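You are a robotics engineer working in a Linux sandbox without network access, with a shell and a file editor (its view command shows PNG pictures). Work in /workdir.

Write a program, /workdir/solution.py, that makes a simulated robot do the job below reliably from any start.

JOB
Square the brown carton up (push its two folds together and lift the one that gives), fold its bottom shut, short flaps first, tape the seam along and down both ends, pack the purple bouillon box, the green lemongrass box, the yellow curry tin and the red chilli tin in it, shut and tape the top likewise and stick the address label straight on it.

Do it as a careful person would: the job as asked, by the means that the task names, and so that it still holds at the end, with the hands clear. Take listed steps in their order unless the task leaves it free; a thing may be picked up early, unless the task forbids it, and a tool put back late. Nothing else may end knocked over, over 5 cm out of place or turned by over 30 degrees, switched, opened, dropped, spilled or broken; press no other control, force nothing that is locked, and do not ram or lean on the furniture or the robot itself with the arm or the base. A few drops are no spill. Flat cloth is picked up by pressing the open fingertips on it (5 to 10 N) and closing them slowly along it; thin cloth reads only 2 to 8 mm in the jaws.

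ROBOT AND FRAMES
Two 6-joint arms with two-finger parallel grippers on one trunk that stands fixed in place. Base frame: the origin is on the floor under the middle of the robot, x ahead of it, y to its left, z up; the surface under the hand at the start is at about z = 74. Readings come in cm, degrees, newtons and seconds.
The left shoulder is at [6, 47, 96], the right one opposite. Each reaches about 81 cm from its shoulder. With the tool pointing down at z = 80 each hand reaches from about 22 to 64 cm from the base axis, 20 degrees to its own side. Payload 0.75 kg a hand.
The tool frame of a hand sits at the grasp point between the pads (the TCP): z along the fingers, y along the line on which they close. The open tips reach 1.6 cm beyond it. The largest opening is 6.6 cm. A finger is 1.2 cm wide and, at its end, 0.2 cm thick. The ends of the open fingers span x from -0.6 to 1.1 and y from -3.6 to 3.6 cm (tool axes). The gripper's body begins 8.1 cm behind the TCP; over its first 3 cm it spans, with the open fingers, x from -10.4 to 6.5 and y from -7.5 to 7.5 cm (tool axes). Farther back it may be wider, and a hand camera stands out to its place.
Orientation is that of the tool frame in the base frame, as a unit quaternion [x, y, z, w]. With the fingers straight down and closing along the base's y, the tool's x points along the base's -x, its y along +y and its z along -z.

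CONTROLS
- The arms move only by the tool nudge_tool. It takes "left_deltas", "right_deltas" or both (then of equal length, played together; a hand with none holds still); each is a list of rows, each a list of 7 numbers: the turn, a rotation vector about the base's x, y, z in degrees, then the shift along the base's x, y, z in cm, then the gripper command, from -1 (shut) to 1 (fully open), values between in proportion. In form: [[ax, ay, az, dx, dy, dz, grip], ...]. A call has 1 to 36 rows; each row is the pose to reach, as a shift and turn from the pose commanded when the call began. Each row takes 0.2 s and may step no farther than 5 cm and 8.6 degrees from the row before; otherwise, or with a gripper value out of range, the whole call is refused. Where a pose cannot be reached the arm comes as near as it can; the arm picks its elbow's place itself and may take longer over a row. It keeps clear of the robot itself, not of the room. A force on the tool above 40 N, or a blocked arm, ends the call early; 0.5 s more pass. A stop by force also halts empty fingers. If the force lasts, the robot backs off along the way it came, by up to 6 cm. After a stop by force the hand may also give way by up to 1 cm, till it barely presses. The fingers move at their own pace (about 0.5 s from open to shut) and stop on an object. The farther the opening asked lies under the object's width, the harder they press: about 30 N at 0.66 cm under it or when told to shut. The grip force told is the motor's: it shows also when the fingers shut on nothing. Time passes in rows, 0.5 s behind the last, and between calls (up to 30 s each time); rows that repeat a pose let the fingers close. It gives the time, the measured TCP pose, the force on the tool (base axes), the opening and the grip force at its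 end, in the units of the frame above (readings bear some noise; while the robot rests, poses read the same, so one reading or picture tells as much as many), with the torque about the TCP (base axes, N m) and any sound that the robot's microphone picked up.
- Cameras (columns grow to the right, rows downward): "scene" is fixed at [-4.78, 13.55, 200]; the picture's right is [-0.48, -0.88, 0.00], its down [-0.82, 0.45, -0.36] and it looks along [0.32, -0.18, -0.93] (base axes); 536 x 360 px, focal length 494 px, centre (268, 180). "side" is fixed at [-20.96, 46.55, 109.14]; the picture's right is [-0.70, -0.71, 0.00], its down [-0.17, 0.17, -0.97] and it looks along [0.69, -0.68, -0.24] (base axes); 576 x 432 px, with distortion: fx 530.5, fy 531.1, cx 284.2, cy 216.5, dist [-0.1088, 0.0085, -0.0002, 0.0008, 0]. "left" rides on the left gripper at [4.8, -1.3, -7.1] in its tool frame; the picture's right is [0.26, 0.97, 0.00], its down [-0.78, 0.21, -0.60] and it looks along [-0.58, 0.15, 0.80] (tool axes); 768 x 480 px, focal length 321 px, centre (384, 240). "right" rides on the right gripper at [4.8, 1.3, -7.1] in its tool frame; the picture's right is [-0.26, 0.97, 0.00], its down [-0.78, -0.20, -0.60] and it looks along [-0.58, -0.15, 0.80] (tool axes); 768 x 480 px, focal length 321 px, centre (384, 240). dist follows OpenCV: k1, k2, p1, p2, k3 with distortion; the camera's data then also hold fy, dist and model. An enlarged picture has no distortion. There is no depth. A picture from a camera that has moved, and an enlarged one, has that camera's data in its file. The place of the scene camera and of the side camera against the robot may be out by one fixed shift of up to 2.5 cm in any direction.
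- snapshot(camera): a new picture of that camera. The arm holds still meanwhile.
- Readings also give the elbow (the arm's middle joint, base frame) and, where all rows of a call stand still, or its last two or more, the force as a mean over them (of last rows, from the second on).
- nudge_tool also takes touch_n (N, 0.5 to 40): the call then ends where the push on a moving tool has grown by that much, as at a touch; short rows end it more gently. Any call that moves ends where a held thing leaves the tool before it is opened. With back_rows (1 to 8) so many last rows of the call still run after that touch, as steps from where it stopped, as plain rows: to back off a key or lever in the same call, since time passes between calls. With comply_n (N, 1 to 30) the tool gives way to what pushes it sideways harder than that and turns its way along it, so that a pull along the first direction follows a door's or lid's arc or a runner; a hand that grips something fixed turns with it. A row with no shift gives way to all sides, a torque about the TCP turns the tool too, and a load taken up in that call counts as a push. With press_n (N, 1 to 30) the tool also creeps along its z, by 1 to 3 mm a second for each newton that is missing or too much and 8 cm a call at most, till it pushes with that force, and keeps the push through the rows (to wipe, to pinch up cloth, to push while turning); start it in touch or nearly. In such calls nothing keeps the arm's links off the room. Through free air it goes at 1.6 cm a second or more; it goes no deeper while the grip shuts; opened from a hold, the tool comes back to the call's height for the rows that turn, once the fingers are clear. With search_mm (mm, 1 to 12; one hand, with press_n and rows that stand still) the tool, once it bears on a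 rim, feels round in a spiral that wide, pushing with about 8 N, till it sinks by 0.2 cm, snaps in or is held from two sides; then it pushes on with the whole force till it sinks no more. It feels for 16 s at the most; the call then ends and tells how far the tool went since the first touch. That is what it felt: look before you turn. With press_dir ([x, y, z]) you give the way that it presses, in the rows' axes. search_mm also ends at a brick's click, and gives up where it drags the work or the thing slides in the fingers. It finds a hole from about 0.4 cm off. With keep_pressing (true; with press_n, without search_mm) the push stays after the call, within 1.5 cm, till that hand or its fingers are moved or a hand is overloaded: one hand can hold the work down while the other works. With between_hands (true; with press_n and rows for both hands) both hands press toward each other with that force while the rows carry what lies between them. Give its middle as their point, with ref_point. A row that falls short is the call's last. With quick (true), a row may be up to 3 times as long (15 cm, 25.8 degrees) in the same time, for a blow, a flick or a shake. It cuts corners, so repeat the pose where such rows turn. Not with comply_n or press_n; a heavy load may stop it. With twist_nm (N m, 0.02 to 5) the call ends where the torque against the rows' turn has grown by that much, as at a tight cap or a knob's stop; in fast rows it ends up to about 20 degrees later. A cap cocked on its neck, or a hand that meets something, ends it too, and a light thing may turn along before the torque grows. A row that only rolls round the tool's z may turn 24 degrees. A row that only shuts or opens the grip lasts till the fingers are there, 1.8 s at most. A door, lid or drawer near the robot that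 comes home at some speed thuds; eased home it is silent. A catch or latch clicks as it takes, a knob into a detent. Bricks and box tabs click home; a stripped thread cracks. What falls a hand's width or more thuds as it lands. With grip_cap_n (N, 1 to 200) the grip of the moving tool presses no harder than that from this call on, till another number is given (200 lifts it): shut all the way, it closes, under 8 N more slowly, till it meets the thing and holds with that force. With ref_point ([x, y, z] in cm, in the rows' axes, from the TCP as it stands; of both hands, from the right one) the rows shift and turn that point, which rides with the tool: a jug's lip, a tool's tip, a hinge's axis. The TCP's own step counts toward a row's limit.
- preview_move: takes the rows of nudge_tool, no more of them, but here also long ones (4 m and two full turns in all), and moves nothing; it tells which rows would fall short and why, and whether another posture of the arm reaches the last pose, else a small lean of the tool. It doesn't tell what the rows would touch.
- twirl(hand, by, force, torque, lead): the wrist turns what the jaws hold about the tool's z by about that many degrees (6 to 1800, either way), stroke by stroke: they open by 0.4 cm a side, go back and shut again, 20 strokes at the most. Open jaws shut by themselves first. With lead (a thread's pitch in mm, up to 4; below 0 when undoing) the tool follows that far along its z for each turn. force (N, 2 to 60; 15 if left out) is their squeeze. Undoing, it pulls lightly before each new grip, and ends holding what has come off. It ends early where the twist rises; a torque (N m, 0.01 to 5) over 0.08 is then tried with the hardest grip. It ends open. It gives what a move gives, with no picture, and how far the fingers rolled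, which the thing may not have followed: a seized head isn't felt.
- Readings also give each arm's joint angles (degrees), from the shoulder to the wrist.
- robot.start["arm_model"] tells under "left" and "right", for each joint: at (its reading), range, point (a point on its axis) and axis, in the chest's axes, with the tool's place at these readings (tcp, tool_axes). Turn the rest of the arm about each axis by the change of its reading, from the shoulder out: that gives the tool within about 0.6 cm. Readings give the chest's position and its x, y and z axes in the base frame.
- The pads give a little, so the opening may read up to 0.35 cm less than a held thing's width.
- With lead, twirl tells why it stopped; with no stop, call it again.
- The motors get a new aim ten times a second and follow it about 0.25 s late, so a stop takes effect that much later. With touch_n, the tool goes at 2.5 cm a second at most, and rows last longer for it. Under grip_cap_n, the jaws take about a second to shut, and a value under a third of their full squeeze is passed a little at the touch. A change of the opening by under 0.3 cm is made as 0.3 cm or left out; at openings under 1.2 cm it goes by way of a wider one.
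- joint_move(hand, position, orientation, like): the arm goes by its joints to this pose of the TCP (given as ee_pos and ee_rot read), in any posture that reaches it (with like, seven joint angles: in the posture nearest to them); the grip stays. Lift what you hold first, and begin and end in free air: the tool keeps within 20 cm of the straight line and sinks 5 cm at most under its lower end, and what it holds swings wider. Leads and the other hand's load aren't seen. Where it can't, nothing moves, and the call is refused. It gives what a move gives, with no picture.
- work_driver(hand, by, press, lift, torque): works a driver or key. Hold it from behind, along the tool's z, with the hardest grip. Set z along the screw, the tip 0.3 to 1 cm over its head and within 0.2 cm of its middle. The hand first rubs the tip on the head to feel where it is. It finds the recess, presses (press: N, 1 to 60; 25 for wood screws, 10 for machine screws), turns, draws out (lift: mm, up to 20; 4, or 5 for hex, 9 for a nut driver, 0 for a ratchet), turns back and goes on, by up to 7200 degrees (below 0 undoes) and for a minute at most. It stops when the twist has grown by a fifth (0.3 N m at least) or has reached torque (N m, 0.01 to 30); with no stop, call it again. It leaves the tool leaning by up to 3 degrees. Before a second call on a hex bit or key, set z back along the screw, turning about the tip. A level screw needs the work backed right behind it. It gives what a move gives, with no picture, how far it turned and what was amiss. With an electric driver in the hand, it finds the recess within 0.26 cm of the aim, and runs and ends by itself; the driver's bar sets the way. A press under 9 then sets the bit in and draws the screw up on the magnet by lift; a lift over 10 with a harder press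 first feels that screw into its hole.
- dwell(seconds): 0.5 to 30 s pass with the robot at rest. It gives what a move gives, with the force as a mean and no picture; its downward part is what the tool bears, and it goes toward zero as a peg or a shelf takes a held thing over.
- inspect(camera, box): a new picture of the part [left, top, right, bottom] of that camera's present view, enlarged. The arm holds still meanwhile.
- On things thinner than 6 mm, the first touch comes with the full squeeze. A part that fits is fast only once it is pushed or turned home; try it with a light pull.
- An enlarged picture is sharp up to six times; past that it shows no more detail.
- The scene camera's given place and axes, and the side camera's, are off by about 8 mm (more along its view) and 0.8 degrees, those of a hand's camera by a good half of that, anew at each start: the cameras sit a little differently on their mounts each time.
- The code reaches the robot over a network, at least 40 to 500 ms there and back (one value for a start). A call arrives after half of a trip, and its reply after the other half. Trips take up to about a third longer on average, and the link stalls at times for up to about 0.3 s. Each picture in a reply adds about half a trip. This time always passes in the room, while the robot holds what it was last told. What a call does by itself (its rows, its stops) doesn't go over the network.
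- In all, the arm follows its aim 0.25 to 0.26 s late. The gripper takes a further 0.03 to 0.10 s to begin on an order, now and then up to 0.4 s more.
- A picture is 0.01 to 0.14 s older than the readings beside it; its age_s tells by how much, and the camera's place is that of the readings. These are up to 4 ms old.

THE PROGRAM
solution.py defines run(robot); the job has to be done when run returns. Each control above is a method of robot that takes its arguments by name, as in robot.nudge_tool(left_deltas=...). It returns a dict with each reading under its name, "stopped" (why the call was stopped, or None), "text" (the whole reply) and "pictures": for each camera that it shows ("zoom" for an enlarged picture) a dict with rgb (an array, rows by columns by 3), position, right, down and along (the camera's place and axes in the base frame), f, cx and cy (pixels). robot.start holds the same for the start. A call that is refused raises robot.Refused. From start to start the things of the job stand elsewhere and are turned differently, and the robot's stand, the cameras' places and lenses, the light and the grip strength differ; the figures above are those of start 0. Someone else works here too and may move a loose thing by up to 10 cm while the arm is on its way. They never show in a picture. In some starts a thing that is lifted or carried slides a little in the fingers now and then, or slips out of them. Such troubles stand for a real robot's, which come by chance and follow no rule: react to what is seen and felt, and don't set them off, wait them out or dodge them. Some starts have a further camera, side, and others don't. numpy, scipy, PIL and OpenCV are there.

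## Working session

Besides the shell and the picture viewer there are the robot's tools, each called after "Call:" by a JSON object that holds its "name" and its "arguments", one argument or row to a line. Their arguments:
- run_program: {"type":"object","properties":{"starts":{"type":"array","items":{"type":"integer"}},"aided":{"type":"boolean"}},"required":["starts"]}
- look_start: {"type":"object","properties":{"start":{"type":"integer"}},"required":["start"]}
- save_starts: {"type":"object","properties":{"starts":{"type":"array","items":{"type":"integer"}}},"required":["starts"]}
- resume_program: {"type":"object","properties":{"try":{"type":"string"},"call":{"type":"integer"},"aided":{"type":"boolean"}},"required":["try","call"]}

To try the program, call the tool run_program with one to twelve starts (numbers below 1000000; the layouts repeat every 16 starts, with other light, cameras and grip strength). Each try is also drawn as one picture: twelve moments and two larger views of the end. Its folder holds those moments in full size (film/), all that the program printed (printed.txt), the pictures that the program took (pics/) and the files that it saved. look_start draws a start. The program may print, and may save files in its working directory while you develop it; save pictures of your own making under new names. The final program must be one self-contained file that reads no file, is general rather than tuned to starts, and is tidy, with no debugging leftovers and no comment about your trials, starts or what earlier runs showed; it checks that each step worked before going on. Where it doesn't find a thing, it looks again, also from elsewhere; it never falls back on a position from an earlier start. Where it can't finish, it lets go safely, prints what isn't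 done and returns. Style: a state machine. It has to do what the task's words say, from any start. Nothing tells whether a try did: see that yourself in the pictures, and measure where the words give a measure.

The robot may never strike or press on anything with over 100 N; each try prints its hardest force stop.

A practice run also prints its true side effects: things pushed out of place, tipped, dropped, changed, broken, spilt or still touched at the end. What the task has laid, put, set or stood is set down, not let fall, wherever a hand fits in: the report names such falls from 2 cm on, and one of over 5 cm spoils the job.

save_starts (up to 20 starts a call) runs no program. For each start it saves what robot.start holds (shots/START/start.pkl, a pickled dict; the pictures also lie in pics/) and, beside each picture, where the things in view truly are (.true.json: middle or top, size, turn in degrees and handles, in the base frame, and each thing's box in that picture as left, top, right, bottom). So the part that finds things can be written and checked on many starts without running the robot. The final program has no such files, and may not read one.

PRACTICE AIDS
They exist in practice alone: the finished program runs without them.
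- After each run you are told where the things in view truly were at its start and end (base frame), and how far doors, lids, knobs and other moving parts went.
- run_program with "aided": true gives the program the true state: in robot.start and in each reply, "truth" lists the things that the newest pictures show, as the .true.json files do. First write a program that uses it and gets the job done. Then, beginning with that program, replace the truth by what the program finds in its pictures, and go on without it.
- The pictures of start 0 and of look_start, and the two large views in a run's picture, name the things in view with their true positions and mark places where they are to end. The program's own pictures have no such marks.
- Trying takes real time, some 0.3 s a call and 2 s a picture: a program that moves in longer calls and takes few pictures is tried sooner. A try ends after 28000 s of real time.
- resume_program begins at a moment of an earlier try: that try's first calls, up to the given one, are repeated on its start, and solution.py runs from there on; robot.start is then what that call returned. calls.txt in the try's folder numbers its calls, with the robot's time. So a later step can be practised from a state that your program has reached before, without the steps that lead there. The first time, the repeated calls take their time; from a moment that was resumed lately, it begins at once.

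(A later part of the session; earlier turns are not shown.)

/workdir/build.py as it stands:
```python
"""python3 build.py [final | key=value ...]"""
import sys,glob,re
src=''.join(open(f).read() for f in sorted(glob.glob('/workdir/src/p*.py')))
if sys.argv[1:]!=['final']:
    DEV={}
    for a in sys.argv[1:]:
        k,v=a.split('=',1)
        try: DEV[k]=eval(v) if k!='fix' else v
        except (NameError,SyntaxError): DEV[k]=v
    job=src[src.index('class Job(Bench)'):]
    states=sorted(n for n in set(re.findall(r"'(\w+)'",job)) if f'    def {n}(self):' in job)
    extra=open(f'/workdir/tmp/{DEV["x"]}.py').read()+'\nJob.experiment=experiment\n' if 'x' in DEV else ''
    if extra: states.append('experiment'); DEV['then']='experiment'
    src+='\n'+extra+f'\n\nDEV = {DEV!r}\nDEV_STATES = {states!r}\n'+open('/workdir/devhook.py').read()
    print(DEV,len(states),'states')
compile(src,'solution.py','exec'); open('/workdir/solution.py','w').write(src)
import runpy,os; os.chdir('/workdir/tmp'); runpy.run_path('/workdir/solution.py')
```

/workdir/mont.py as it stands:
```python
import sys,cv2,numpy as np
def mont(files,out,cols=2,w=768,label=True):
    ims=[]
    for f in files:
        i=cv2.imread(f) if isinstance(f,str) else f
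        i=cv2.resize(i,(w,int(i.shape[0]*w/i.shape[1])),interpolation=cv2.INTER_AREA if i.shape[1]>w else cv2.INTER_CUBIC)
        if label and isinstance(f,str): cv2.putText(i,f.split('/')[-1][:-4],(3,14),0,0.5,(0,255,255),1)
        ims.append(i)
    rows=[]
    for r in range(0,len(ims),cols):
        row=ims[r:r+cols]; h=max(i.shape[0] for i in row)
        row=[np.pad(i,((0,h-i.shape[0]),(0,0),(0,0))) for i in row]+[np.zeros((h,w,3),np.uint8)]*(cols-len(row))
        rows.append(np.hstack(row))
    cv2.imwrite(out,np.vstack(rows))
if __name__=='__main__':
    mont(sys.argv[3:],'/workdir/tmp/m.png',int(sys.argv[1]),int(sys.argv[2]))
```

View /workdir/runs/136_start104/film.png

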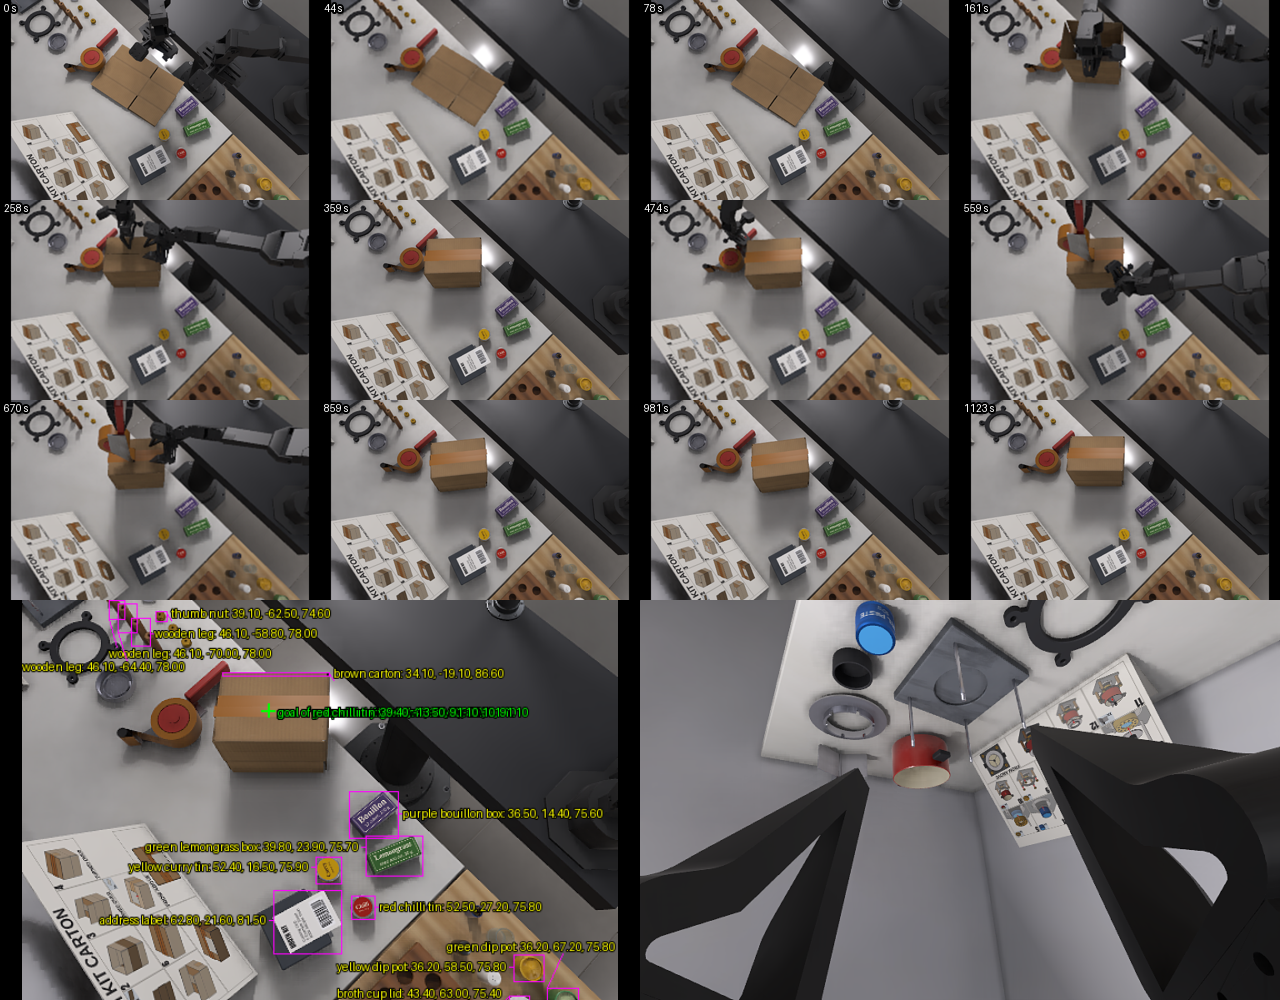

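View /workdir/runs/136_start106/film.png

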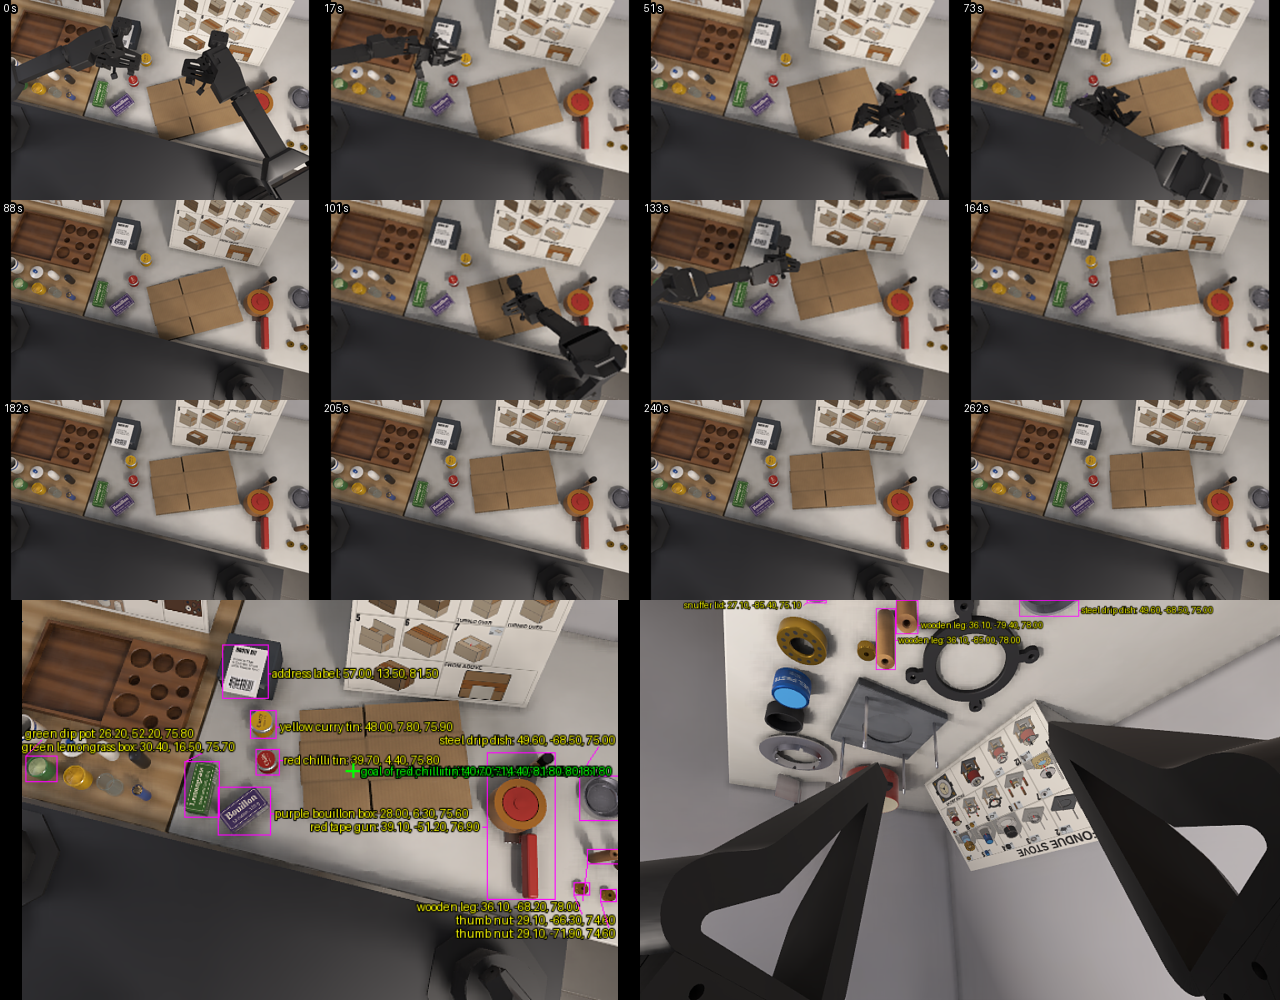

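View /workdir/runs/136_start107/film.png

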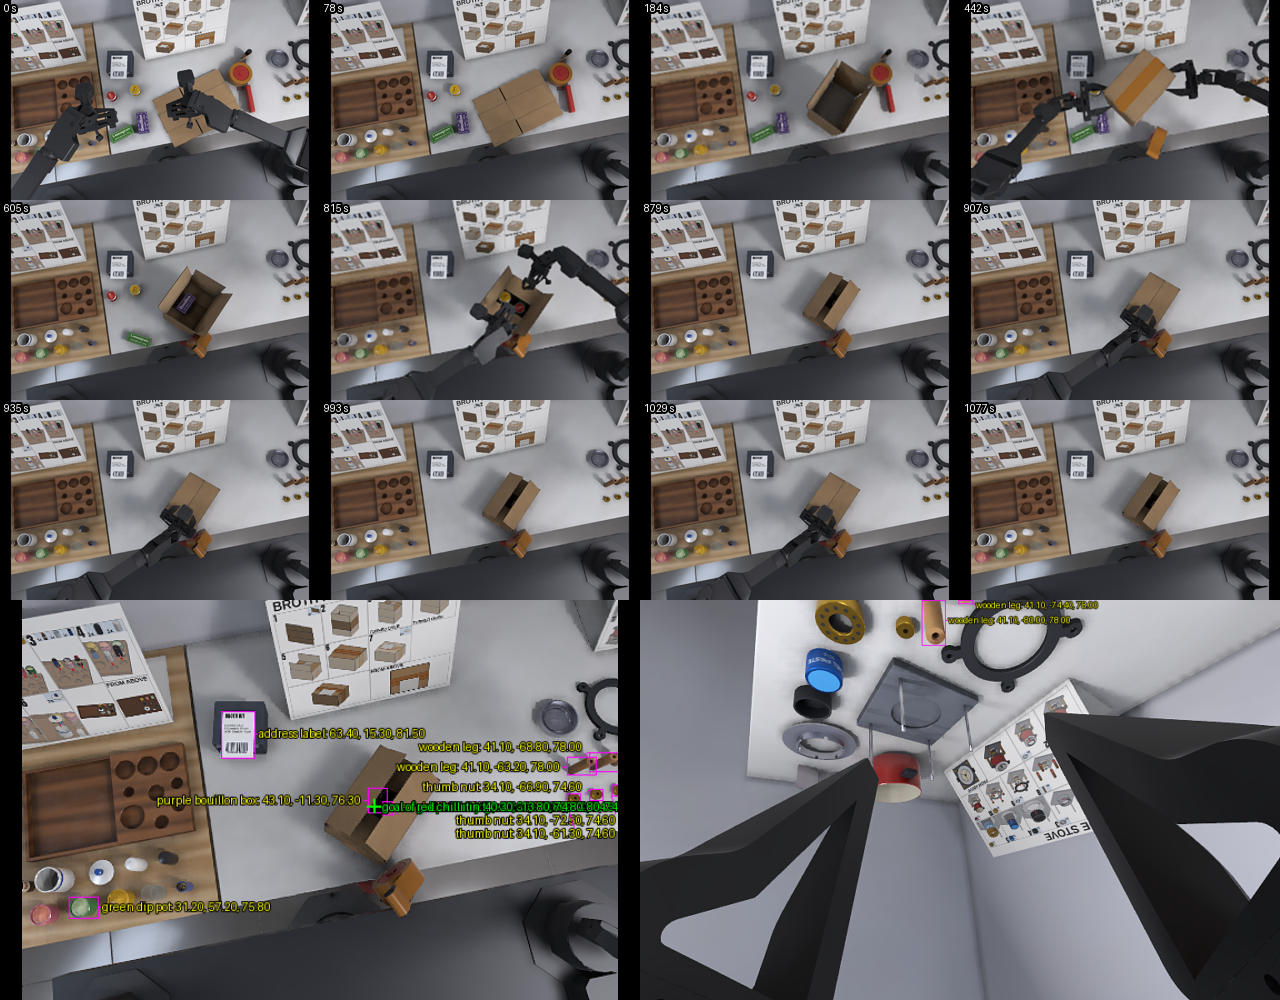

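```bash
cd /workdir && python3 build.py stop=turn_over troubles=2 && sed -n 106,243p src/p6_job.py; grep -n "def coverage" -A22 src/p3_vision.py
```

```text
{'stop': 'turn_over', 'troubles': 2} 20 states

    @staticmethod
    def scoop_pose(T, v, z):
        return T @ tip_pose(aim(tilt(Y, SCOOP_TILT), X), V(PINCH_U, v, z), 3.5)

    @staticmethod
    def raising(T, table, *stages):
        """Tool poses under the carton's near edge, by its angle, by how far its far edge has slid on and by the opening."""
        return [T @ pose(aim(tilt(Y, min(SCOOP_TILT, 92 - BENT - a)), X), V(PINCH_U, 12.7 + slid, table + 0.5) - TUBE * V(0, cosd(a), -sind(a)))
                @ pose(p=(0, -width / 2, SCOOP_DEPTH - TIP)) for a, slid, width in stages]

    def scoop_path(self, T):
        return [self.scoop_pose(T, -13.8, z) for z in (8, 0)] + self.raising(T, 0, (5, 0, OPEN), (45, 1, 0), (90, -13, 0))

    def holding_down(self, T, blocks):
        """The left hand's way down onto the flat carton, as near to the right hand as it reaches, or None."""
        for x, y in ((3, -2), (1, -3), (-1, -4), (-3, -4)):
            p = at(T, (x, y, 1.2))
            for lean in (25, 35, 44):
                path = [tip_pose(aim(tilt((p - self.left.shoulder) * (1, 1, 0), lean), -Z), p + Z * z) for z in (7, 0)]
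                if self.hands.allows(self.left, path, blocks, OPEN):
                    return path
        return None

    def sweep(self, place):
        """Places that the flat carton passes on its way to a new one."""
        return [place_of(blend(self.flat.posed(self.flat.place) @ pose(p=7.5 * X), on_table(*place) @ pose(p=7.5 * X), t) @ pose(p=-7.5 * X))
                for t in np.linspace(0, 1, 5)]

    def in_the_way(self, blocks):
        return [good for good in self.goods if distance(blocks, at(good.pose, good.hull)).min() < 0.4]

    def scoop_place(self):
        """The nearest place of the flat carton at which the right hand has room to scoop it up."""
        rim = grid(*self.flat.extents[0][:2], (1, 1), 9)[::9]
        fixed, now = self.gun.blocks() + self.label.blocks(), at(self.flat.pose, rim)
        low, high = np.minimum(now.min(0), (0, -49, 0)), np.maximum(now.max(0), (63, 20, 99))
        room = min(0.8, distance(fixed, now).min() - 0.05)
        moves = [(np.hypot(x, y) + 0.3 * abs(a), x, y, a) for x in np.arange(-9, 18, 1.5) for y in np.arange(-12, 13, 1.5) for a in range(-24, 41, 4)]
        best = None
        for cost, x, y, a in sorted(moves):
            if best and cost > best[0]:
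                break
            middle = at(self.flat.pose, 7.5 * X) + (x, y, 0)
            place = place_of(pose(turn(Z, self.flat.place[2] + a), middle) @ pose(p=-7.5 * X))
            T, spare = on_table(*place), 0.9 * (cost > 0)
            start = self.scoop_pose(T, -13.8, 0)
            hand = at(start, self.right.shapes[-1])
            if min(start[0, 3] - self.edge + 1.5, distance(FURNITURE[1:], hand).min() + 0.3, distance(fixed, hand).min() - 0.5) < spare:
                continue
            hold = self.right.plan(self.scoop_path(T))[0] > 5 + spare * 3 and self.holding_down(shifted(T, V(1, -1, 0) * (0.4 + 0.6 * spare)), fixed)
            if not hold:
                continue
            way = self.sweep(place)
            swept = np.vstack([at(on_table(*p), rim) for p in way])
            if distance(fixed, swept).min() > room and (swept >= low - 0.1).all() and (swept <= high + 0.1).all():
                blocks = [b for p in way[1:] if cost > 0 for b in self.flat.blocks(p)]
                blocks += [block(T, (2, 22), (-28, -12), (0, 5)), block(hold[1], (-3, 8), (-4, 4), (-12, -6))]
                cost += 7 * len(self.in_the_way(blocks))
                if not best or cost < best[0]:
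                    best = cost, place, blocks
        if not best:
            raise Trouble('no room to pick the carton up')
        return best[1:]

    def make_room(self):
        """Clear the goods from where the carton is worked on, and draw it to where it can be picked up."""
        self.park(self.left, self.right)
        self.locate([self.flat] + self.goods, self.hands.arms)
        place, needed = self.scoop_place()
        needed += [block(on_table(*self.work), (-15, 15), (-15, 15), (0, 18), 15)]
        blocking = self.in_the_way(needed) or [good for good in self.goods if not self.gettable(good, good.place)]
        if blocking:
            if not any(self.move_aside(good, needed) for good in blocking):
                self.no_plan('no free place for the goods')
            return 'make_room'
        if norm(place - self.flat.place) < 0.1:
            return 'stand_up'
        arm, old = self.right, self.flat.place
        away = bearing(at(self.flat.pose, 7.5 * X) - arm.shoulder) - old[2]
        K = tip_pose(aim(tilt(heading(away), 15), -heading(away)), V(7.5, 0, 1.0))
        arm.grip(OPEN, hold=0)
        arm.goto([shifted(self.flat.pose @ K, Z * 6), on_table(*place) @ K])
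        self.sight(self.flat, arm)
        arm.move(shifted(self.flat.pose @ K, Z * 1.0))
        arm.feel(-Z, 3)
        sink = arm.goal[2, 3] - (self.flat.pose @ K)[2, 3] - 0.3
        arm.move([shifted(on_table(*p) @ K, Z * sink) for p in self.sweep(place)], cm=1, deg=3, loaded=True)
        arm.shift(Z * 7, loaded=True)
        self.park(arm)
        self.locate([self.flat], self.hands.arms)
        if norm(self.flat.place - place) > 0.7 * norm(old - place) + 0.7:
            raise Trouble('the carton did not follow the hand')
        return 'make_room'

    def stand_up(self):
        """While the left hand holds the carton down, slide a finger under its back flap; raise it on its far edge and grip it."""
        left, arm = self.hands.arms
        self.hands.move({}, {left: OPEN, arm: OPEN}, hold=0)
        arm.goto(self.scoop_path(self.flat.pose))
        self.sight(self.flat, arm)
        hold = self.holding_down(self.flat.pose, self.hands.blocks(['carton']))
        if not hold:
            raise Trouble('no place to hold the carton down')
        left.goto(hold)
        left.move(shifted(hold[1], Z * 0.8), cm=2)
        left.feel(-Z, 3.5)
        press = -Z * 2.3 + unit((left.shoulder - left.tip) * (1, 1, 0)) * 1.3
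        left.shift(press, cm=0.8, loaded=True)
        self.sight(self.flat, arm)
        T = self.flat.pose
        arm.move(self.scoop_pose(T, -13.8, 0.8), cm=2)
        table = at(arm.feel(-Z, 3), (0, 3.5, TIP))[2] - TABLE
        scoop = lambda *steps: [self.scoop_pose(T, v, table + z) for v, z in steps]
        arm.move(scoop((-13.8, 0.25), (-11.8, 0.3)), cm=0.35, loaded=True)
        arm.move(scoop((-11.5, 1.8), (-10.7, 4.5)), cm=0.4, hold=10, loaded=True)
        arm.move(scoop((-11.3, 1.0), (-10.3, 0.7)), cm=0.7, loaded=True)
        if arm.lag @ T[:3, 1] > 0.9:
            raise Trouble('the finger did not get under the flap')
        left.move([shifted(left.goal, -1.3 * press), shifted(left.goal, Z * 10 - press)], cm=1.5, loaded=True)
        self.park(left)
        stages = [(a, a / 45, np.interp(a, (10, 33, 37), (OPEN, 1.3, 0))) for a in np.linspace(6, 39, 18)]
        stages += stages[-1:] * 3
        arm.play(self.raising(T, table, *stages), [width for *_, width in stages], loaded=True)
        if not 0.06 < arm.width < 0.55:
            raise Trouble('the back flap is not between the fingers')
        rise = self.raising(T, table, (55, -2, 0), (70, -7, 0), (90, -13, 0))
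        arm.move([shifted(R, Z * z) for R, z in zip(rise, (1, 2.5, 2.5))], cm=2, loaded=True, carrying=True)
        arm.shift(Z * (TABLE + TUBE - 1.5 - arm.tip[2]), cm=0.7, loaded=True)
        arm.grip(1.4)
        arm.shift(-Z * 2.3, cm=0.6, loaded=True)
        arm.grip(0, hold=2)
        if arm.width < 0.06:
            raise Trouble('missed the flap')
        self.depth = TABLE + TUBE - arm.tip[2]
        del self.hands.obstacles['carton']
        return 'square'

204:def coverage(view, points, aside):
205-    """The share of the points that are browner or glossier than the card on both sides; None if too few are visible."""
206-    seen = points[view.shows(points) & view.shows(points + aside) & view.shows(points - aside)]
207-    if len(seen) < 0.7 * len(points):
208-        return None
209-    more = lambda image: np.minimum(*[sample(image, view.pixel(seen)) - sample(image, view.pixel(seen + d)) for d in (aside, -aside)])
210-    return float(np.mean((more(view.chroma) > 0.08) | (more(np.log(view.light)) > 0.2)))
211-
212-
213-class Eyes:
214-    """The cameras. errors holds what calibration finds: the scene camera's shift and turn, then for each arm
215-    its joint offsets and its camera's shift and turn on the mount, then the flat carton's x, y and yaw."""
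216-
217-    def __init__(self, hands):
218-        self.hands, pictures = hands, hands.robot.start['pictures']
219-        self.white = {name: table_white(pictures[name]['rgb']) for name in ('scene', 'left', 'right')}
220-        self.tones = {'left': [], 'right': []}
221-        self.forget()
222-        self.overview = self.view(pictures['scene'])
223-
224-    def forget(self):
225-        self.errors = np.zeros(33)
226-        self.doubt = np.diag(np.r_[[1.8] * 3, [0.6] * 3, ([2.0] * 6 + [0.3, 0.3, 0.5] + [0.4] * 3) * 2, 5, 5, 5] ** 2)
```

Call:
{"name": "run_program", "arguments": {
  "starts": [104,106],
  "aided": true
}}

```text
start 104: the program ran to its end; ended at 631 s after 437 calls; force stops 0; side effects: none; picture: runs/137_start104/film.png
truly, at the start (base frame, cm): brown carton middle [43.1, -2.4, 74.2], turned -76.0 degrees; purple bouillon box middle [36.5, 14.4, 75.6], turned 177.0 degrees; brown carton inside top [38.8, -3.4, 81.8], turned -76.0 degrees; green lemongrass box middle [39.8, 23.9, 75.7], turned 159.0 degrees; yellow curry tin middle [52.4, 16.5, 75.9], turned -108.0 degrees; red chilli tin middle [52.5, 27.2, 75.8], turned 156.0 degrees; address label middle [62.8, 21.6, 81.5], turned -105.0 degrees; brown carton left bottom flap middle [34.1, -1.0, 74.8], turned to 0.0 degrees (shut 90.0, open 0.0); brown carton front bottom flap middle [34.5, -4.5, 74.2], turned to 0.0 degrees (shut 90.0, open 0.0); brown carton left wall middle [42.3, 1.0, 74.8], turned to 2.0 degrees (shut 90.0, open 0.0); brown carton back bottom flap middle [38.0, -19.0, 75.1], turned to 0.0 degrees (shut 90.0, open 0.0); brown carton back wall middle [46.6, -17.0, 75.1], turned to 178.0 degrees (shut 90.0, open 0.0); brown carton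 left top flap middle [50.6, 3.0, 74.8], turned to 0.0 degrees (shut 90.0, open 0.0); brown carton front top flap middle [51.8, -0.3, 74.2], turned to 0.0 degrees (shut 90.0, open 0.0); brown carton back top flap middle [55.3, -14.9, 75.1], turned to 0.0 degrees (shut 90.0, open 0.0); red tape gun middle [49.3, -33.8, 76.9], turned 7.0 degrees
truly, at the end (base frame, cm): brown carton middle [35.4, -18.6, 86.6], turned -37.0 degrees; purple bouillon box middle [36.5, 14.4, 75.6], turned 177.0 degrees; brown carton inside top [40.0, -12.5, 91.1], turned -37.0 degrees; green lemongrass box middle [39.8, 23.9, 75.7], turned 159.0 degrees; yellow curry tin middle [52.4, 16.5, 75.9], turned -108.0 degrees; red chilli tin middle [52.5, 27.2, 75.8], turned 156.0 degrees; address label middle [62.8, 21.6, 81.5], turned -105.0 degrees; green dip pot middle [36.2, 67.2, 75.8], turned -90.0 degrees; wooden leg middle [46.1, -70.0, 78.0], turned -90.0 degrees; wooden leg middle [46.1, -64.4, 78.0], turned -90.0 degrees; snuffer lid middle [37.1, -70.4, 75.1], turned -90.0 degrees; yellow dip pot middle [36.2, 58.5, 75.8], turned -90.0 degrees; thumb nut middle [39.1, -62.5, 74.6], turned -90.0 degrees; brass flame cover middle [38.1, -78.8, 74.9], turned -90.0 degrees; wooden leg middle [46.1, -58.8, 78.0], turned -90.0 degrees; broth cup lid middle [43.4, 63.0, 75.4], turned -90.0 degrees
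truly, parts that move: brown carton left bottom flap turns from 90 (shut) to 0 (open) degrees: 0 at the start, 0 to 154 on the way, 91 at the end; brown carton front bottom flap turns from 90 (shut) to 0 (open) degrees: 0 at the start, -1.8 to 90.4 on the way, 90.3 at the end; brown carton left wall turns from 90 (shut) to 0 (open) degrees: 2 at the start, 2 to 135 on the way, 87.4 at the end; brown carton back bottom flap turns from 90 (shut) to 0 (open) degrees: 0 at the start, -29.5 to 90.4 on the way, 90.4 at the end; brown carton back wall turns from 90 (shut) to 0 (open) degrees: 178 at the start, 45 to 178 on the way, 92.6 at the end; brown carton left top flap turns from 90 (shut) to 0 (open) degrees: 0 at the start, 0 to 0 on the way, -0 at the end; brown carton front top flap turns from 90 (shut) to 0 (open) degrees: 0 at the start, -0.3 to 10.7 on the way, 0.1 at the end; brown carton back top flap turns from 90 (shut) to 0 (open) degrees: 0 at the start, -1.2 to 1.9 on the way, 1.9 at the end
check_tape: the tape does not cover the seam and both ends
check_tape: the tape does not cover the seam and both ends
check_tape the tape does not cover the seam and both ends

start 106: the program ran to its end; ended at 471 s after 298 calls; force stops 0; side effects: none; picture: runs/137_start106/film.png
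truly, at the start (base frame, cm): purple bouillon box middle [28.0, 6.3, 75.6], turned -37.0 degrees; brown carton inside top [28.8, -19.2, 81.8], turned -61.0 degrees; green lemongrass box middle [30.4, 16.5, 75.7], turned 3.0 degrees; yellow curry tin middle [50.6, 1.6, 75.9], turned 10.0 degrees; red chilli tin middle [39.7, 4.4, 75.8], turned 39.0 degrees; address label middle [57.0, 13.5, 81.5], turned -88.0 degrees; brown carton back wall middle [39.9, -30.2, 75.1], turned to 178.0 degrees (shut 90.0, open 0.0); brown carton left top flap middle [38.5, -9.9, 74.8], turned to 0.0 degrees (shut 90.0, open 0.0); brown carton left wall middle [31.0, -13.9, 74.8], turned to 2.0 degrees (shut 90.0, open 0.0); brown carton back bottom flap middle [32.1, -34.4, 75.1], turned to 0.0 degrees (shut 90.0, open 0.0); brown carton back top flap middle [47.7, -25.9, 75.1], turned to 0.0 degrees (shut 90.0, open 0.0); brown carton front bottom flap middle [24.9, -21.3, 74.2], turned to 0.0 degrees (shut 90.0, open 0.0); brown carton right wall middle [41.6, -33.3, 74.4], turned to 2.0 degrees (shut 90.0, open 0.0); brown carton left bottom flap middle [23.6, -18.0, 74.8], turned to 0.0 degrees (shut 90.0, open 0.0); brown carton front top flap middle [40.5, -12.8, 74.2], turned to 0.0 degrees (shut 90.0, open 0.0); brown carton right bottom flap middle [34.1, -37.3, 74.4], turned to -0.0 degrees (shut 90.0, open 0.0)
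truly, at the end (base frame, cm): brown carton middle [37.5, -19.8, 86.6], turned -41.0 degrees; purple bouillon box middle [28.0, 6.3, 75.6], turned -37.0 degrees; brown carton inside top [42.5, -14.0, 91.1], turned -41.0 degrees; green lemongrass box middle [30.4, 16.5, 75.7], turned 3.0 degrees; yellow curry tin middle [47.4, 4.8, 75.9], turned -22.0 degrees; red chilli tin middle [39.7, 4.4, 75.8], turned 39.0 degrees; address label middle [57.0, 13.5, 81.5], turned -88.0 degrees; wooden leg middle [36.1, -68.2, 78.0], turned -90.0 degrees; wooden leg middle [36.1, -79.4, 78.0], turned -90.0 degrees; thumb nut middle [29.1, -66.3, 74.6], turned -90.0 degrees; thumb nut middle [29.1, -71.9, 74.6], turned -90.0 degrees; wooden leg middle [36.1, -85.0, 78.0], turned -90.0 degrees; thumb nut middle [29.1, -77.5, 74.6], turned -90.0 degrees; red tape gun middle [39.0, -51.7, 76.9], turned 9.0 degrees; green dip pot middle [26.2, 52.2, 75.8], turned -90.0 degrees; steel drip dish middle [49.6, -68.5, 75.0], turned -90.0 degrees
truly, parts that move: brown carton back wall turns from 90 (shut) to 0 (open) degrees: 178 at the start, 45 to 178 on the way, 92.6 at the end; brown carton left top flap turns from 90 (shut) to 0 (open) degrees: 0 at the start, 0 to 0 on the way, 0 at the end; brown carton left wall turns from 90 (shut) to 0 (open) degrees: 2 at the start, 2 to 135 on the way, 87.4 at the end; brown carton back bottom flap turns from 90 (shut) to 0 (open) degrees: 0 at the start, -28.9 to 90.5 on the way, 90.5 at the end; brown carton back top flap turns from 90 (shut) to 0 (open) degrees: 0 at the start, -1.3 to 1.2 on the way, 0.8 at the end; brown carton front bottom flap turns from 90 (shut) to 0 (open) degrees: 0 at the start, -0.3 to 90.4 on the way, 90.3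 at the end; brown carton right wall turns from 90 (shut) to 0 (open) degrees: 2 at the start, 2 to 89.5 on the way, 87.4 at the end; brown carton left bottom flap turns from 90 (shut) to 0 (open) degrees: 0 at the start, 0 to 154.5 on the way, 91.7 at the end
```

```bash
cd /workdir; ls runs/137_start104 | head -50; ls runs/137_start104/pics | tail -30; grep '^!!\|^==\|STOP' runs/137_start104/log.txt | tail -14; grep '^!!\|^==\|STOP' runs/137_start106/log.txt | head -12; cat lib.py
```

```text
box_127.pkl
box_128.pkl
box_132.pkl
box_140.pkl
box_148.pkl
box_152.pkl
box_160.pkl
box_165.pkl
box_172.pkl
box_181.pkl
box_187.pkl
box_193.pkl
box_194.pkl
box_219.pkl
box_227.pkl
box_253.pkl
box_269.pkl
box_275.pkl
box_311.pkl
box_319.pkl
box_342.pkl
box_358.pkl
box_364.pkl
box_394.pkl
box_402.pkl
box_424.pkl
calls.txt
f066_020_0.jpg
f068_021_0.jpg
f069_022_0.jpg
f070_023_0.jpg
f071_024_0.jpg
f072_025_0.jpg
f074_026_0.jpg
f076_027_0.jpg
f077_028_0.jpg
f078_029_0.jpg
f079_030_0.jpg
f080_031_0.jpg
f083_032_0.jpg
f091_033_0.jpg
f127_034_0.jpg
f128_035_0.jpg
f132_036_0.jpg
f132_036_1.jpg
f140_037_0.jpg
f140_037_1.jpg
f148_038_0.jpg
f148_038_1.jpg
f148_038_2.jpg
435_zoom.json
435_zoom.png
436_left.json
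436_left.png
437_left.json
437_left.png
438_zoom.json
438_zoom.png
443_zoom.json
443_zoom.png
444_left.json
444_left.png
466_scene.json
466_scene.png
467_zoom.json
467_zoom.png
468_zoom.json
468_zoom.png
469_zoom.json
469_zoom.png
473_left.json
473_left.png
477_right.json
477_right.png
479_zoom.json
479_zoom.png
480_left.json
480_left.png
481_right.json
481_right.png
== hang_gun at call 284 t 404 cpu 16
== tape at call 294 t 414 cpu 17
== return_gun at call 331 t 468 cpu 18
== find_gun at call 338 t 491 cpu 18
== check_tape at call 339 t 494 cpu 19
!! check_tape: the tape does not cover the seam and both ends
== hold_shut at call 357 t 510 cpu 19
== fetch_gun at call 362 t 518 cpu 20
== hang_gun at call 373 t 535 cpu 20
== tape at call 377 t 538 cpu 21
== return_gun at call 414 t 592 cpu 22
== find_gun at call 420 t 614 cpu 22
== check_tape at call 421 t 617 cpu 22
!! check_tape the tape does not cover the seam and both ends
== survey at call None t 0 cpu 0
== calibrate at call 3 t 6 cpu 1
== take_stock at call 62 t 87 cpu 4
== make_room at call 62 t 87 cpu 5
== make_room at call 87 t 111 cpu 8
== make_room at call 113 t 141 cpu 10
== stand_up at call 113 t 141 cpu 11
== square at call 146 t 195 cpu 11
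== short_flaps at call 164 t 242 cpu 12
== long_flaps at call 207 t 310 cpu 15
== fetch_gun at call 229 t 344 cpu 17
== hang_gun at call 241 t 367 cpu 18
"""exec the parts into one namespace: from lib import *"""
import glob,os,sys,pickle,json,time
for _f in sorted(glob.glob('/workdir/src/p*.py')): exec(compile(open(_f).read(),_f,'exec'),globals())
np.set_printoptions(precision=2,suppress=True,linewidth=170)
def load_pic(path):
    p=json.load(open(path.replace('.png','.json'))); p={k:(np.array(v,float) if isinstance(v,list) else v) for k,v in p.items()}
    p['rgb']=cv2.imread(path)[...,::-1].copy(); return p
def drawn(view,solids,colour=None):
    im=np.ascontiguousarray(view.rgb[...,::-1]); S=view.local(np.array(solids))
    for uv,W in view.outlines(S).values(): cv2.polylines(im,[np.round(uv*8).astype(np.int32)],True,(255,200,0),1,cv2.LINE_AA,3)
    r=colour and view.rim(S)
    if r:
        st=np.maximum(r[4],.9); f,g,h=find_edges(view.tint(colour),view.hidden(colour),r[2],r[3]*st[:,None],5); hit=g&(np.abs(f*st/r[4])<2.5)
        for p,a,b in zip(r[2],hit,h):
            if a or not b: cv2.circle(im,tuple(np.round(p).astype(int).tolist()),2,(0,255,0) if a else (0,0,255),-1)
    return im
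class _R:
    start={}; Refused=KeyError
def load_job(path):
    class U(pickle.Unpickler):
        def persistent_load(s,p): return _R if p=='robot' else globals()[p]
    h=open(path,'rb'); pickle.load(h); return U(h).load()
```

```bash
cd /workdir && python3 mont.py 2 640 runs/137_start104/pics/479_zoom.png runs/137_start104/pics/480_left.png runs/137_start104/pics/481_right.png runs/137_start104/pics/469_zoom.png; cat src/p3_vision.py | sed -n 1,110p; sed -n 226,290p src/p3_vision.py; ls runs/137_start104/job_* | tail -5
```

```text
# -------------------------------------------------------------------- vision

# Colours in the plane of log(R/G) and log(G/B): direction, spread and full strength.
HUES = dict(card=(58, 20, 0.38), tape=(62, 12, 0.8), yellow=(80, 11, 0.9), green=(125, 25, 0.45),
            red=(8, 20, 0.8), purple=(-64, 28, 0.35))


def table_white(rgb):
    """The colour of the grey table top: the commonest bright tone that is nearly neutral."""
    p = cv2.blur(rgb, (3, 3))[::3, ::3].reshape(-1, 3) + 1.0
    p = p[p.mean(1) >= np.median(p.mean(1))]
    chroma, middle, white = np.log(p[:, :2] / p[:, 1:]), np.zeros(2), np.median(p, 0)
    for radius in (0.35, 0.2, 0.1, 0.06):
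        near = np.linalg.norm(chroma - middle, axis=1) < radius
        if near.sum() > 20:
            middle, white = np.median(chroma[near], 0), np.median(p[near], 0)
    return white


def sample(image, uv):
    flat = uv.astype(np.float32).reshape(len(uv), -1, 2)
    return cv2.remap(image, flat[..., 0], flat[..., 1], cv2.INTER_LINEAR).reshape(uv.shape[:-1])


class View:
    """A picture and its camera; colours are taken relative to the table."""

    def __init__(self, picture, white):
        self.rgb, self.f, self.centre = picture['rgb'], picture['f'], V(picture['cx'], picture['cy']) - 0.5
        self.camera = pose(np.column_stack([picture[k] for k in ('right', 'down', 'along')]), picture['position'])
        self.size = V(*self.rgb.shape[1::-1])
        p = (cv2.GaussianBlur(self.rgb.astype(np.float32), (0, 0), 0.7) / white + 0.03).astype(np.float32)
        a, b = np.log(p[..., 0] / p[..., 1]), np.log(p[..., 1] / p[..., 2])
        self.light, self.hue, self.chroma = p.mean(2), np.degrees(np.arctan2(b, a)), np.hypot(a, b)
        self.dark = self.shade(0.45)

    def shade(self, level):
        return ((self.light < level) & (self.chroma < 0.15) | (self.light < 0.09)).astype(np.float32)

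    def hidden(self, colour):
        """Where the dark robot may hide a colour; small things have deep shadows that must not count."""
        return self.dark * 0 if colour == 'paper' else self.dark if colour == 'card' else self.shade(0.22)

    def tint(self, colour):
        """How strongly each pixel shows a colour, from 0 to 1."""
        if colour == 'paper':
            return np.clip((self.light - 0.45) / 0.7, 0, 1) * (self.chroma < 0.2)
        hue, spread, full = HUES[colour]
        strength = np.clip(self.chroma / full * 2 - 1.2, 0, 0.8) / 0.8 if colour == 'tape' else np.clip(self.chroma / full, 0, 1)
        tint = strength * np.clip(2 - np.abs(wrap(self.hue - hue)) / spread, 0, 1)
        return cv2.morphologyEx(tint, cv2.MORPH_CLOSE, np.ones((5, 5), np.uint8)) if colour in ('purple', 'green') else tint

    def local(self, points):
        return at(inv(self.camera), points)

    def flat(self, points):
        return self.centre + self.f * points[..., :2] / np.maximum(points[..., 2:], 1e-3)

    def pixel(self, points):
        return self.flat(self.local(points))

    def shows(self, points):
        """Which points lie in the picture with no dark part of the robot on them."""
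        uv = self.pixel(points)
        return ((uv > 2) & (uv < self.size - 3)).all(-1) & (sample(self.dark, uv) < 0.3)

    def outlines(self, solids):
        """Per convex solid (camera frame): its outline's pixels, and its corners as blends of the solid's."""
        out = {}
        for k, P in enumerate(solids):
            front, eye = P[:, 2] > 0.5, np.eye(len(P))
            W = [eye[i] for i in np.flatnonzero(front)]
            W += [eye[i] + (eye[j] - eye[i]) * (P[i, 2] - 0.5) / (P[i, 2] - P[j, 2])
                  for i in np.flatnonzero(front) for j in np.flatnonzero(~front)]
            if len(W) > 2:
                uv = self.flat(np.array(W) @ P)
                order = cv2.convexHull(uv.astype(np.float32), returnPoints=False)[:, 0]
                out[k] = uv[order], np.array(W)[order]
        return out

    def rim(self, solids):
        """Points on the solids' common silhouette: solid, blend of its corners, pixel, outward normal, pixels per mm."""
        cover, rows = np.zeros(self.light.shape, np.uint8), []
        for k, (uv, W) in self.outlines(solids).items():
            cv2.fillConvexPoly(cover, np.round(uv * 8).astype(np.int32), 1, cv2.LINE_8, 3)
            depth = W @ solids[k][:, 2]
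            for i in range(len(uv)):
                a, d = uv[i - 1], uv[i] - uv[i - 1] + 1e-9
                ends = np.sort([(4 - a) / d, (self.size - 5 - a) / d], axis=0)
                lo, hi = max(0, *ends[0]), min(1, *ends[1])
                n = int(norm(d) * (hi - lo) / max(3, 0.4 * self.f / max(depth[i - 1], depth[i], 12)) + 0.5)
                if n > 0:
                    t = (lo + (hi - lo) * (np.arange(n) + 0.5) / n)[:, None]
                    near = (1 - t) / depth[i - 1] + t / depth[i]
                    s = t / depth[i] / near
                    rows.append((np.full(n, k), W[i - 1] * (1 - s) + W[i] * s, a + t * d,
                                 np.tile(unit([d[1], -d[0]]), (n, 1)), 0.1 * self.f * near[:, 0]))
        if not rows:
            return None
        which, W, uv, normal, scale = map(np.concatenate, zip(*rows))
        across = np.maximum(scale, 1)[:, None, None] * normal[:, None] * V(2, 4.5, -2.5)[:, None]
        inside = sample(cover.astype(np.float32), uv[:, None] + across)
        keep = (inside[:, :2].max(1) < 0.3) & (inside[:, 2] > 0.5) & (scale < 8)
        return [x[keep] for x in (which, W, uv, normal, scale)] if keep.any() else None


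def find_edges(tint, dark, uv, step, reach):
    """After how many steps outward the colour ends, whether it does so against a free background,
        self.doubt = np.diag(np.r_[[1.8] * 3, [0.6] * 3, ([2.0] * 6 + [0.3, 0.3, 0.5] + [0.4] * 3) * 2, 5, 5, 5] ** 2)

    def true_camera(self, view, errors):
        if view.arm is None:
            return nudged(errors, view.given[:3, 3]) @ view.given
        own = errors[6:18] if view.arm.side == 'left' else errors[18:30]
        return view.arm.correction(view.reading, own[:6]) @ view.given @ nudged(own[6:], np.zeros(3))

    def view(self, picture, arm=None):
        view = View(picture, self.white[arm.side if arm else 'scene'])
        view.given, view.arm, view.reading = view.camera, arm, arm and arm.reading
        view.camera = self.true_camera(view, self.errors)
        return view

    def hand(self, arm, balance=False):
        """A hand camera's picture. balance: it shows much of the table, and serves to learn the table's colour."""
        picture = self.hands.call('snapshot', camera=arm.side)['pictures'][arm.side]
        if balance:
            self.tones[arm.side].append(table_white(picture['rgb']))
            self.white[arm.side] = np.median(self.tones[arm.side], 0)
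        return self.view(picture, arm)

    def scene(self, points=None, border=5.0):
        """The scene camera's picture, enlarged on the points if there are any."""
        if points is None:
            return self.view(self.hands.call('snapshot', camera='scene')['pictures']['scene'])
        whole, points = self.overview, np.reshape(points, (-1, 3))
        uv, pad = whole.pixel(points), border * whole.f / whole.local(points)[:, 2].min()
        half = whole.size * np.clip(((np.ptp(uv, axis=0) / 2 + pad) / whole.size).max(), 1 / 12, 0.5)
        middle = np.clip((uv.min(0) + uv.max(0)) / 2, half, whole.size - half)
        box = [int(round(c)) for c in np.r_[middle - half, middle + half]]
        return self.view(self.hands.call('inspect', camera='scene', box=box)['pictures']['zoom'])

    def calibrate(self, view, solids):
        """Refine the errors from one more picture of the flat carton; tells whether it fitted."""
        def model(x):
            camera = nudged(x[33:], view.camera[:3, 3]) @ self.true_camera(view, x)
            return at(view.camera @ inv(camera) @ on_table(*x[30:33]), solids)
        view.camera = self.true_camera(view, self.errors)
        doubt = np.diag(np.r_[np.zeros(33), [0.08] * 3, [0.15] * 3] ** 2)
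        doubt[:33, :33] = self.doubt
        unsure = view.arm is None or np.trace(self.doubt[6:12, 6:12] if view.arm.side == 'left' else self.doubt[18:24, 18:24]) > 12
        fit = Fit([view], 'card', model, np.r_[self.errors, np.zeros(6)], doubt, 70 if unsure else 25)
        if fit.share < 0.7 or fit.count < 60:
            return False
        self.errors, self.doubt = fit.x[:33], fit.cov[:33, :33]
        self.overview.camera = self.true_camera(self.overview, self.errors)
        for arm, offset in zip(self.hands.arms, (self.errors[6:12], self.errors[18:24])):
            arm.offset = offset
            arm.goal = arm.pose
        return True
runs/137_start104/job_614.0_find_gun.pkl
runs/137_start104/job_617.0_check_tape.pkl
runs/137_start104/job_77.3_make_room.pkl
runs/137_start104/job_77.3_stand_up.pkl
runs/137_start104/job_77.3_take_stock.pkl
```

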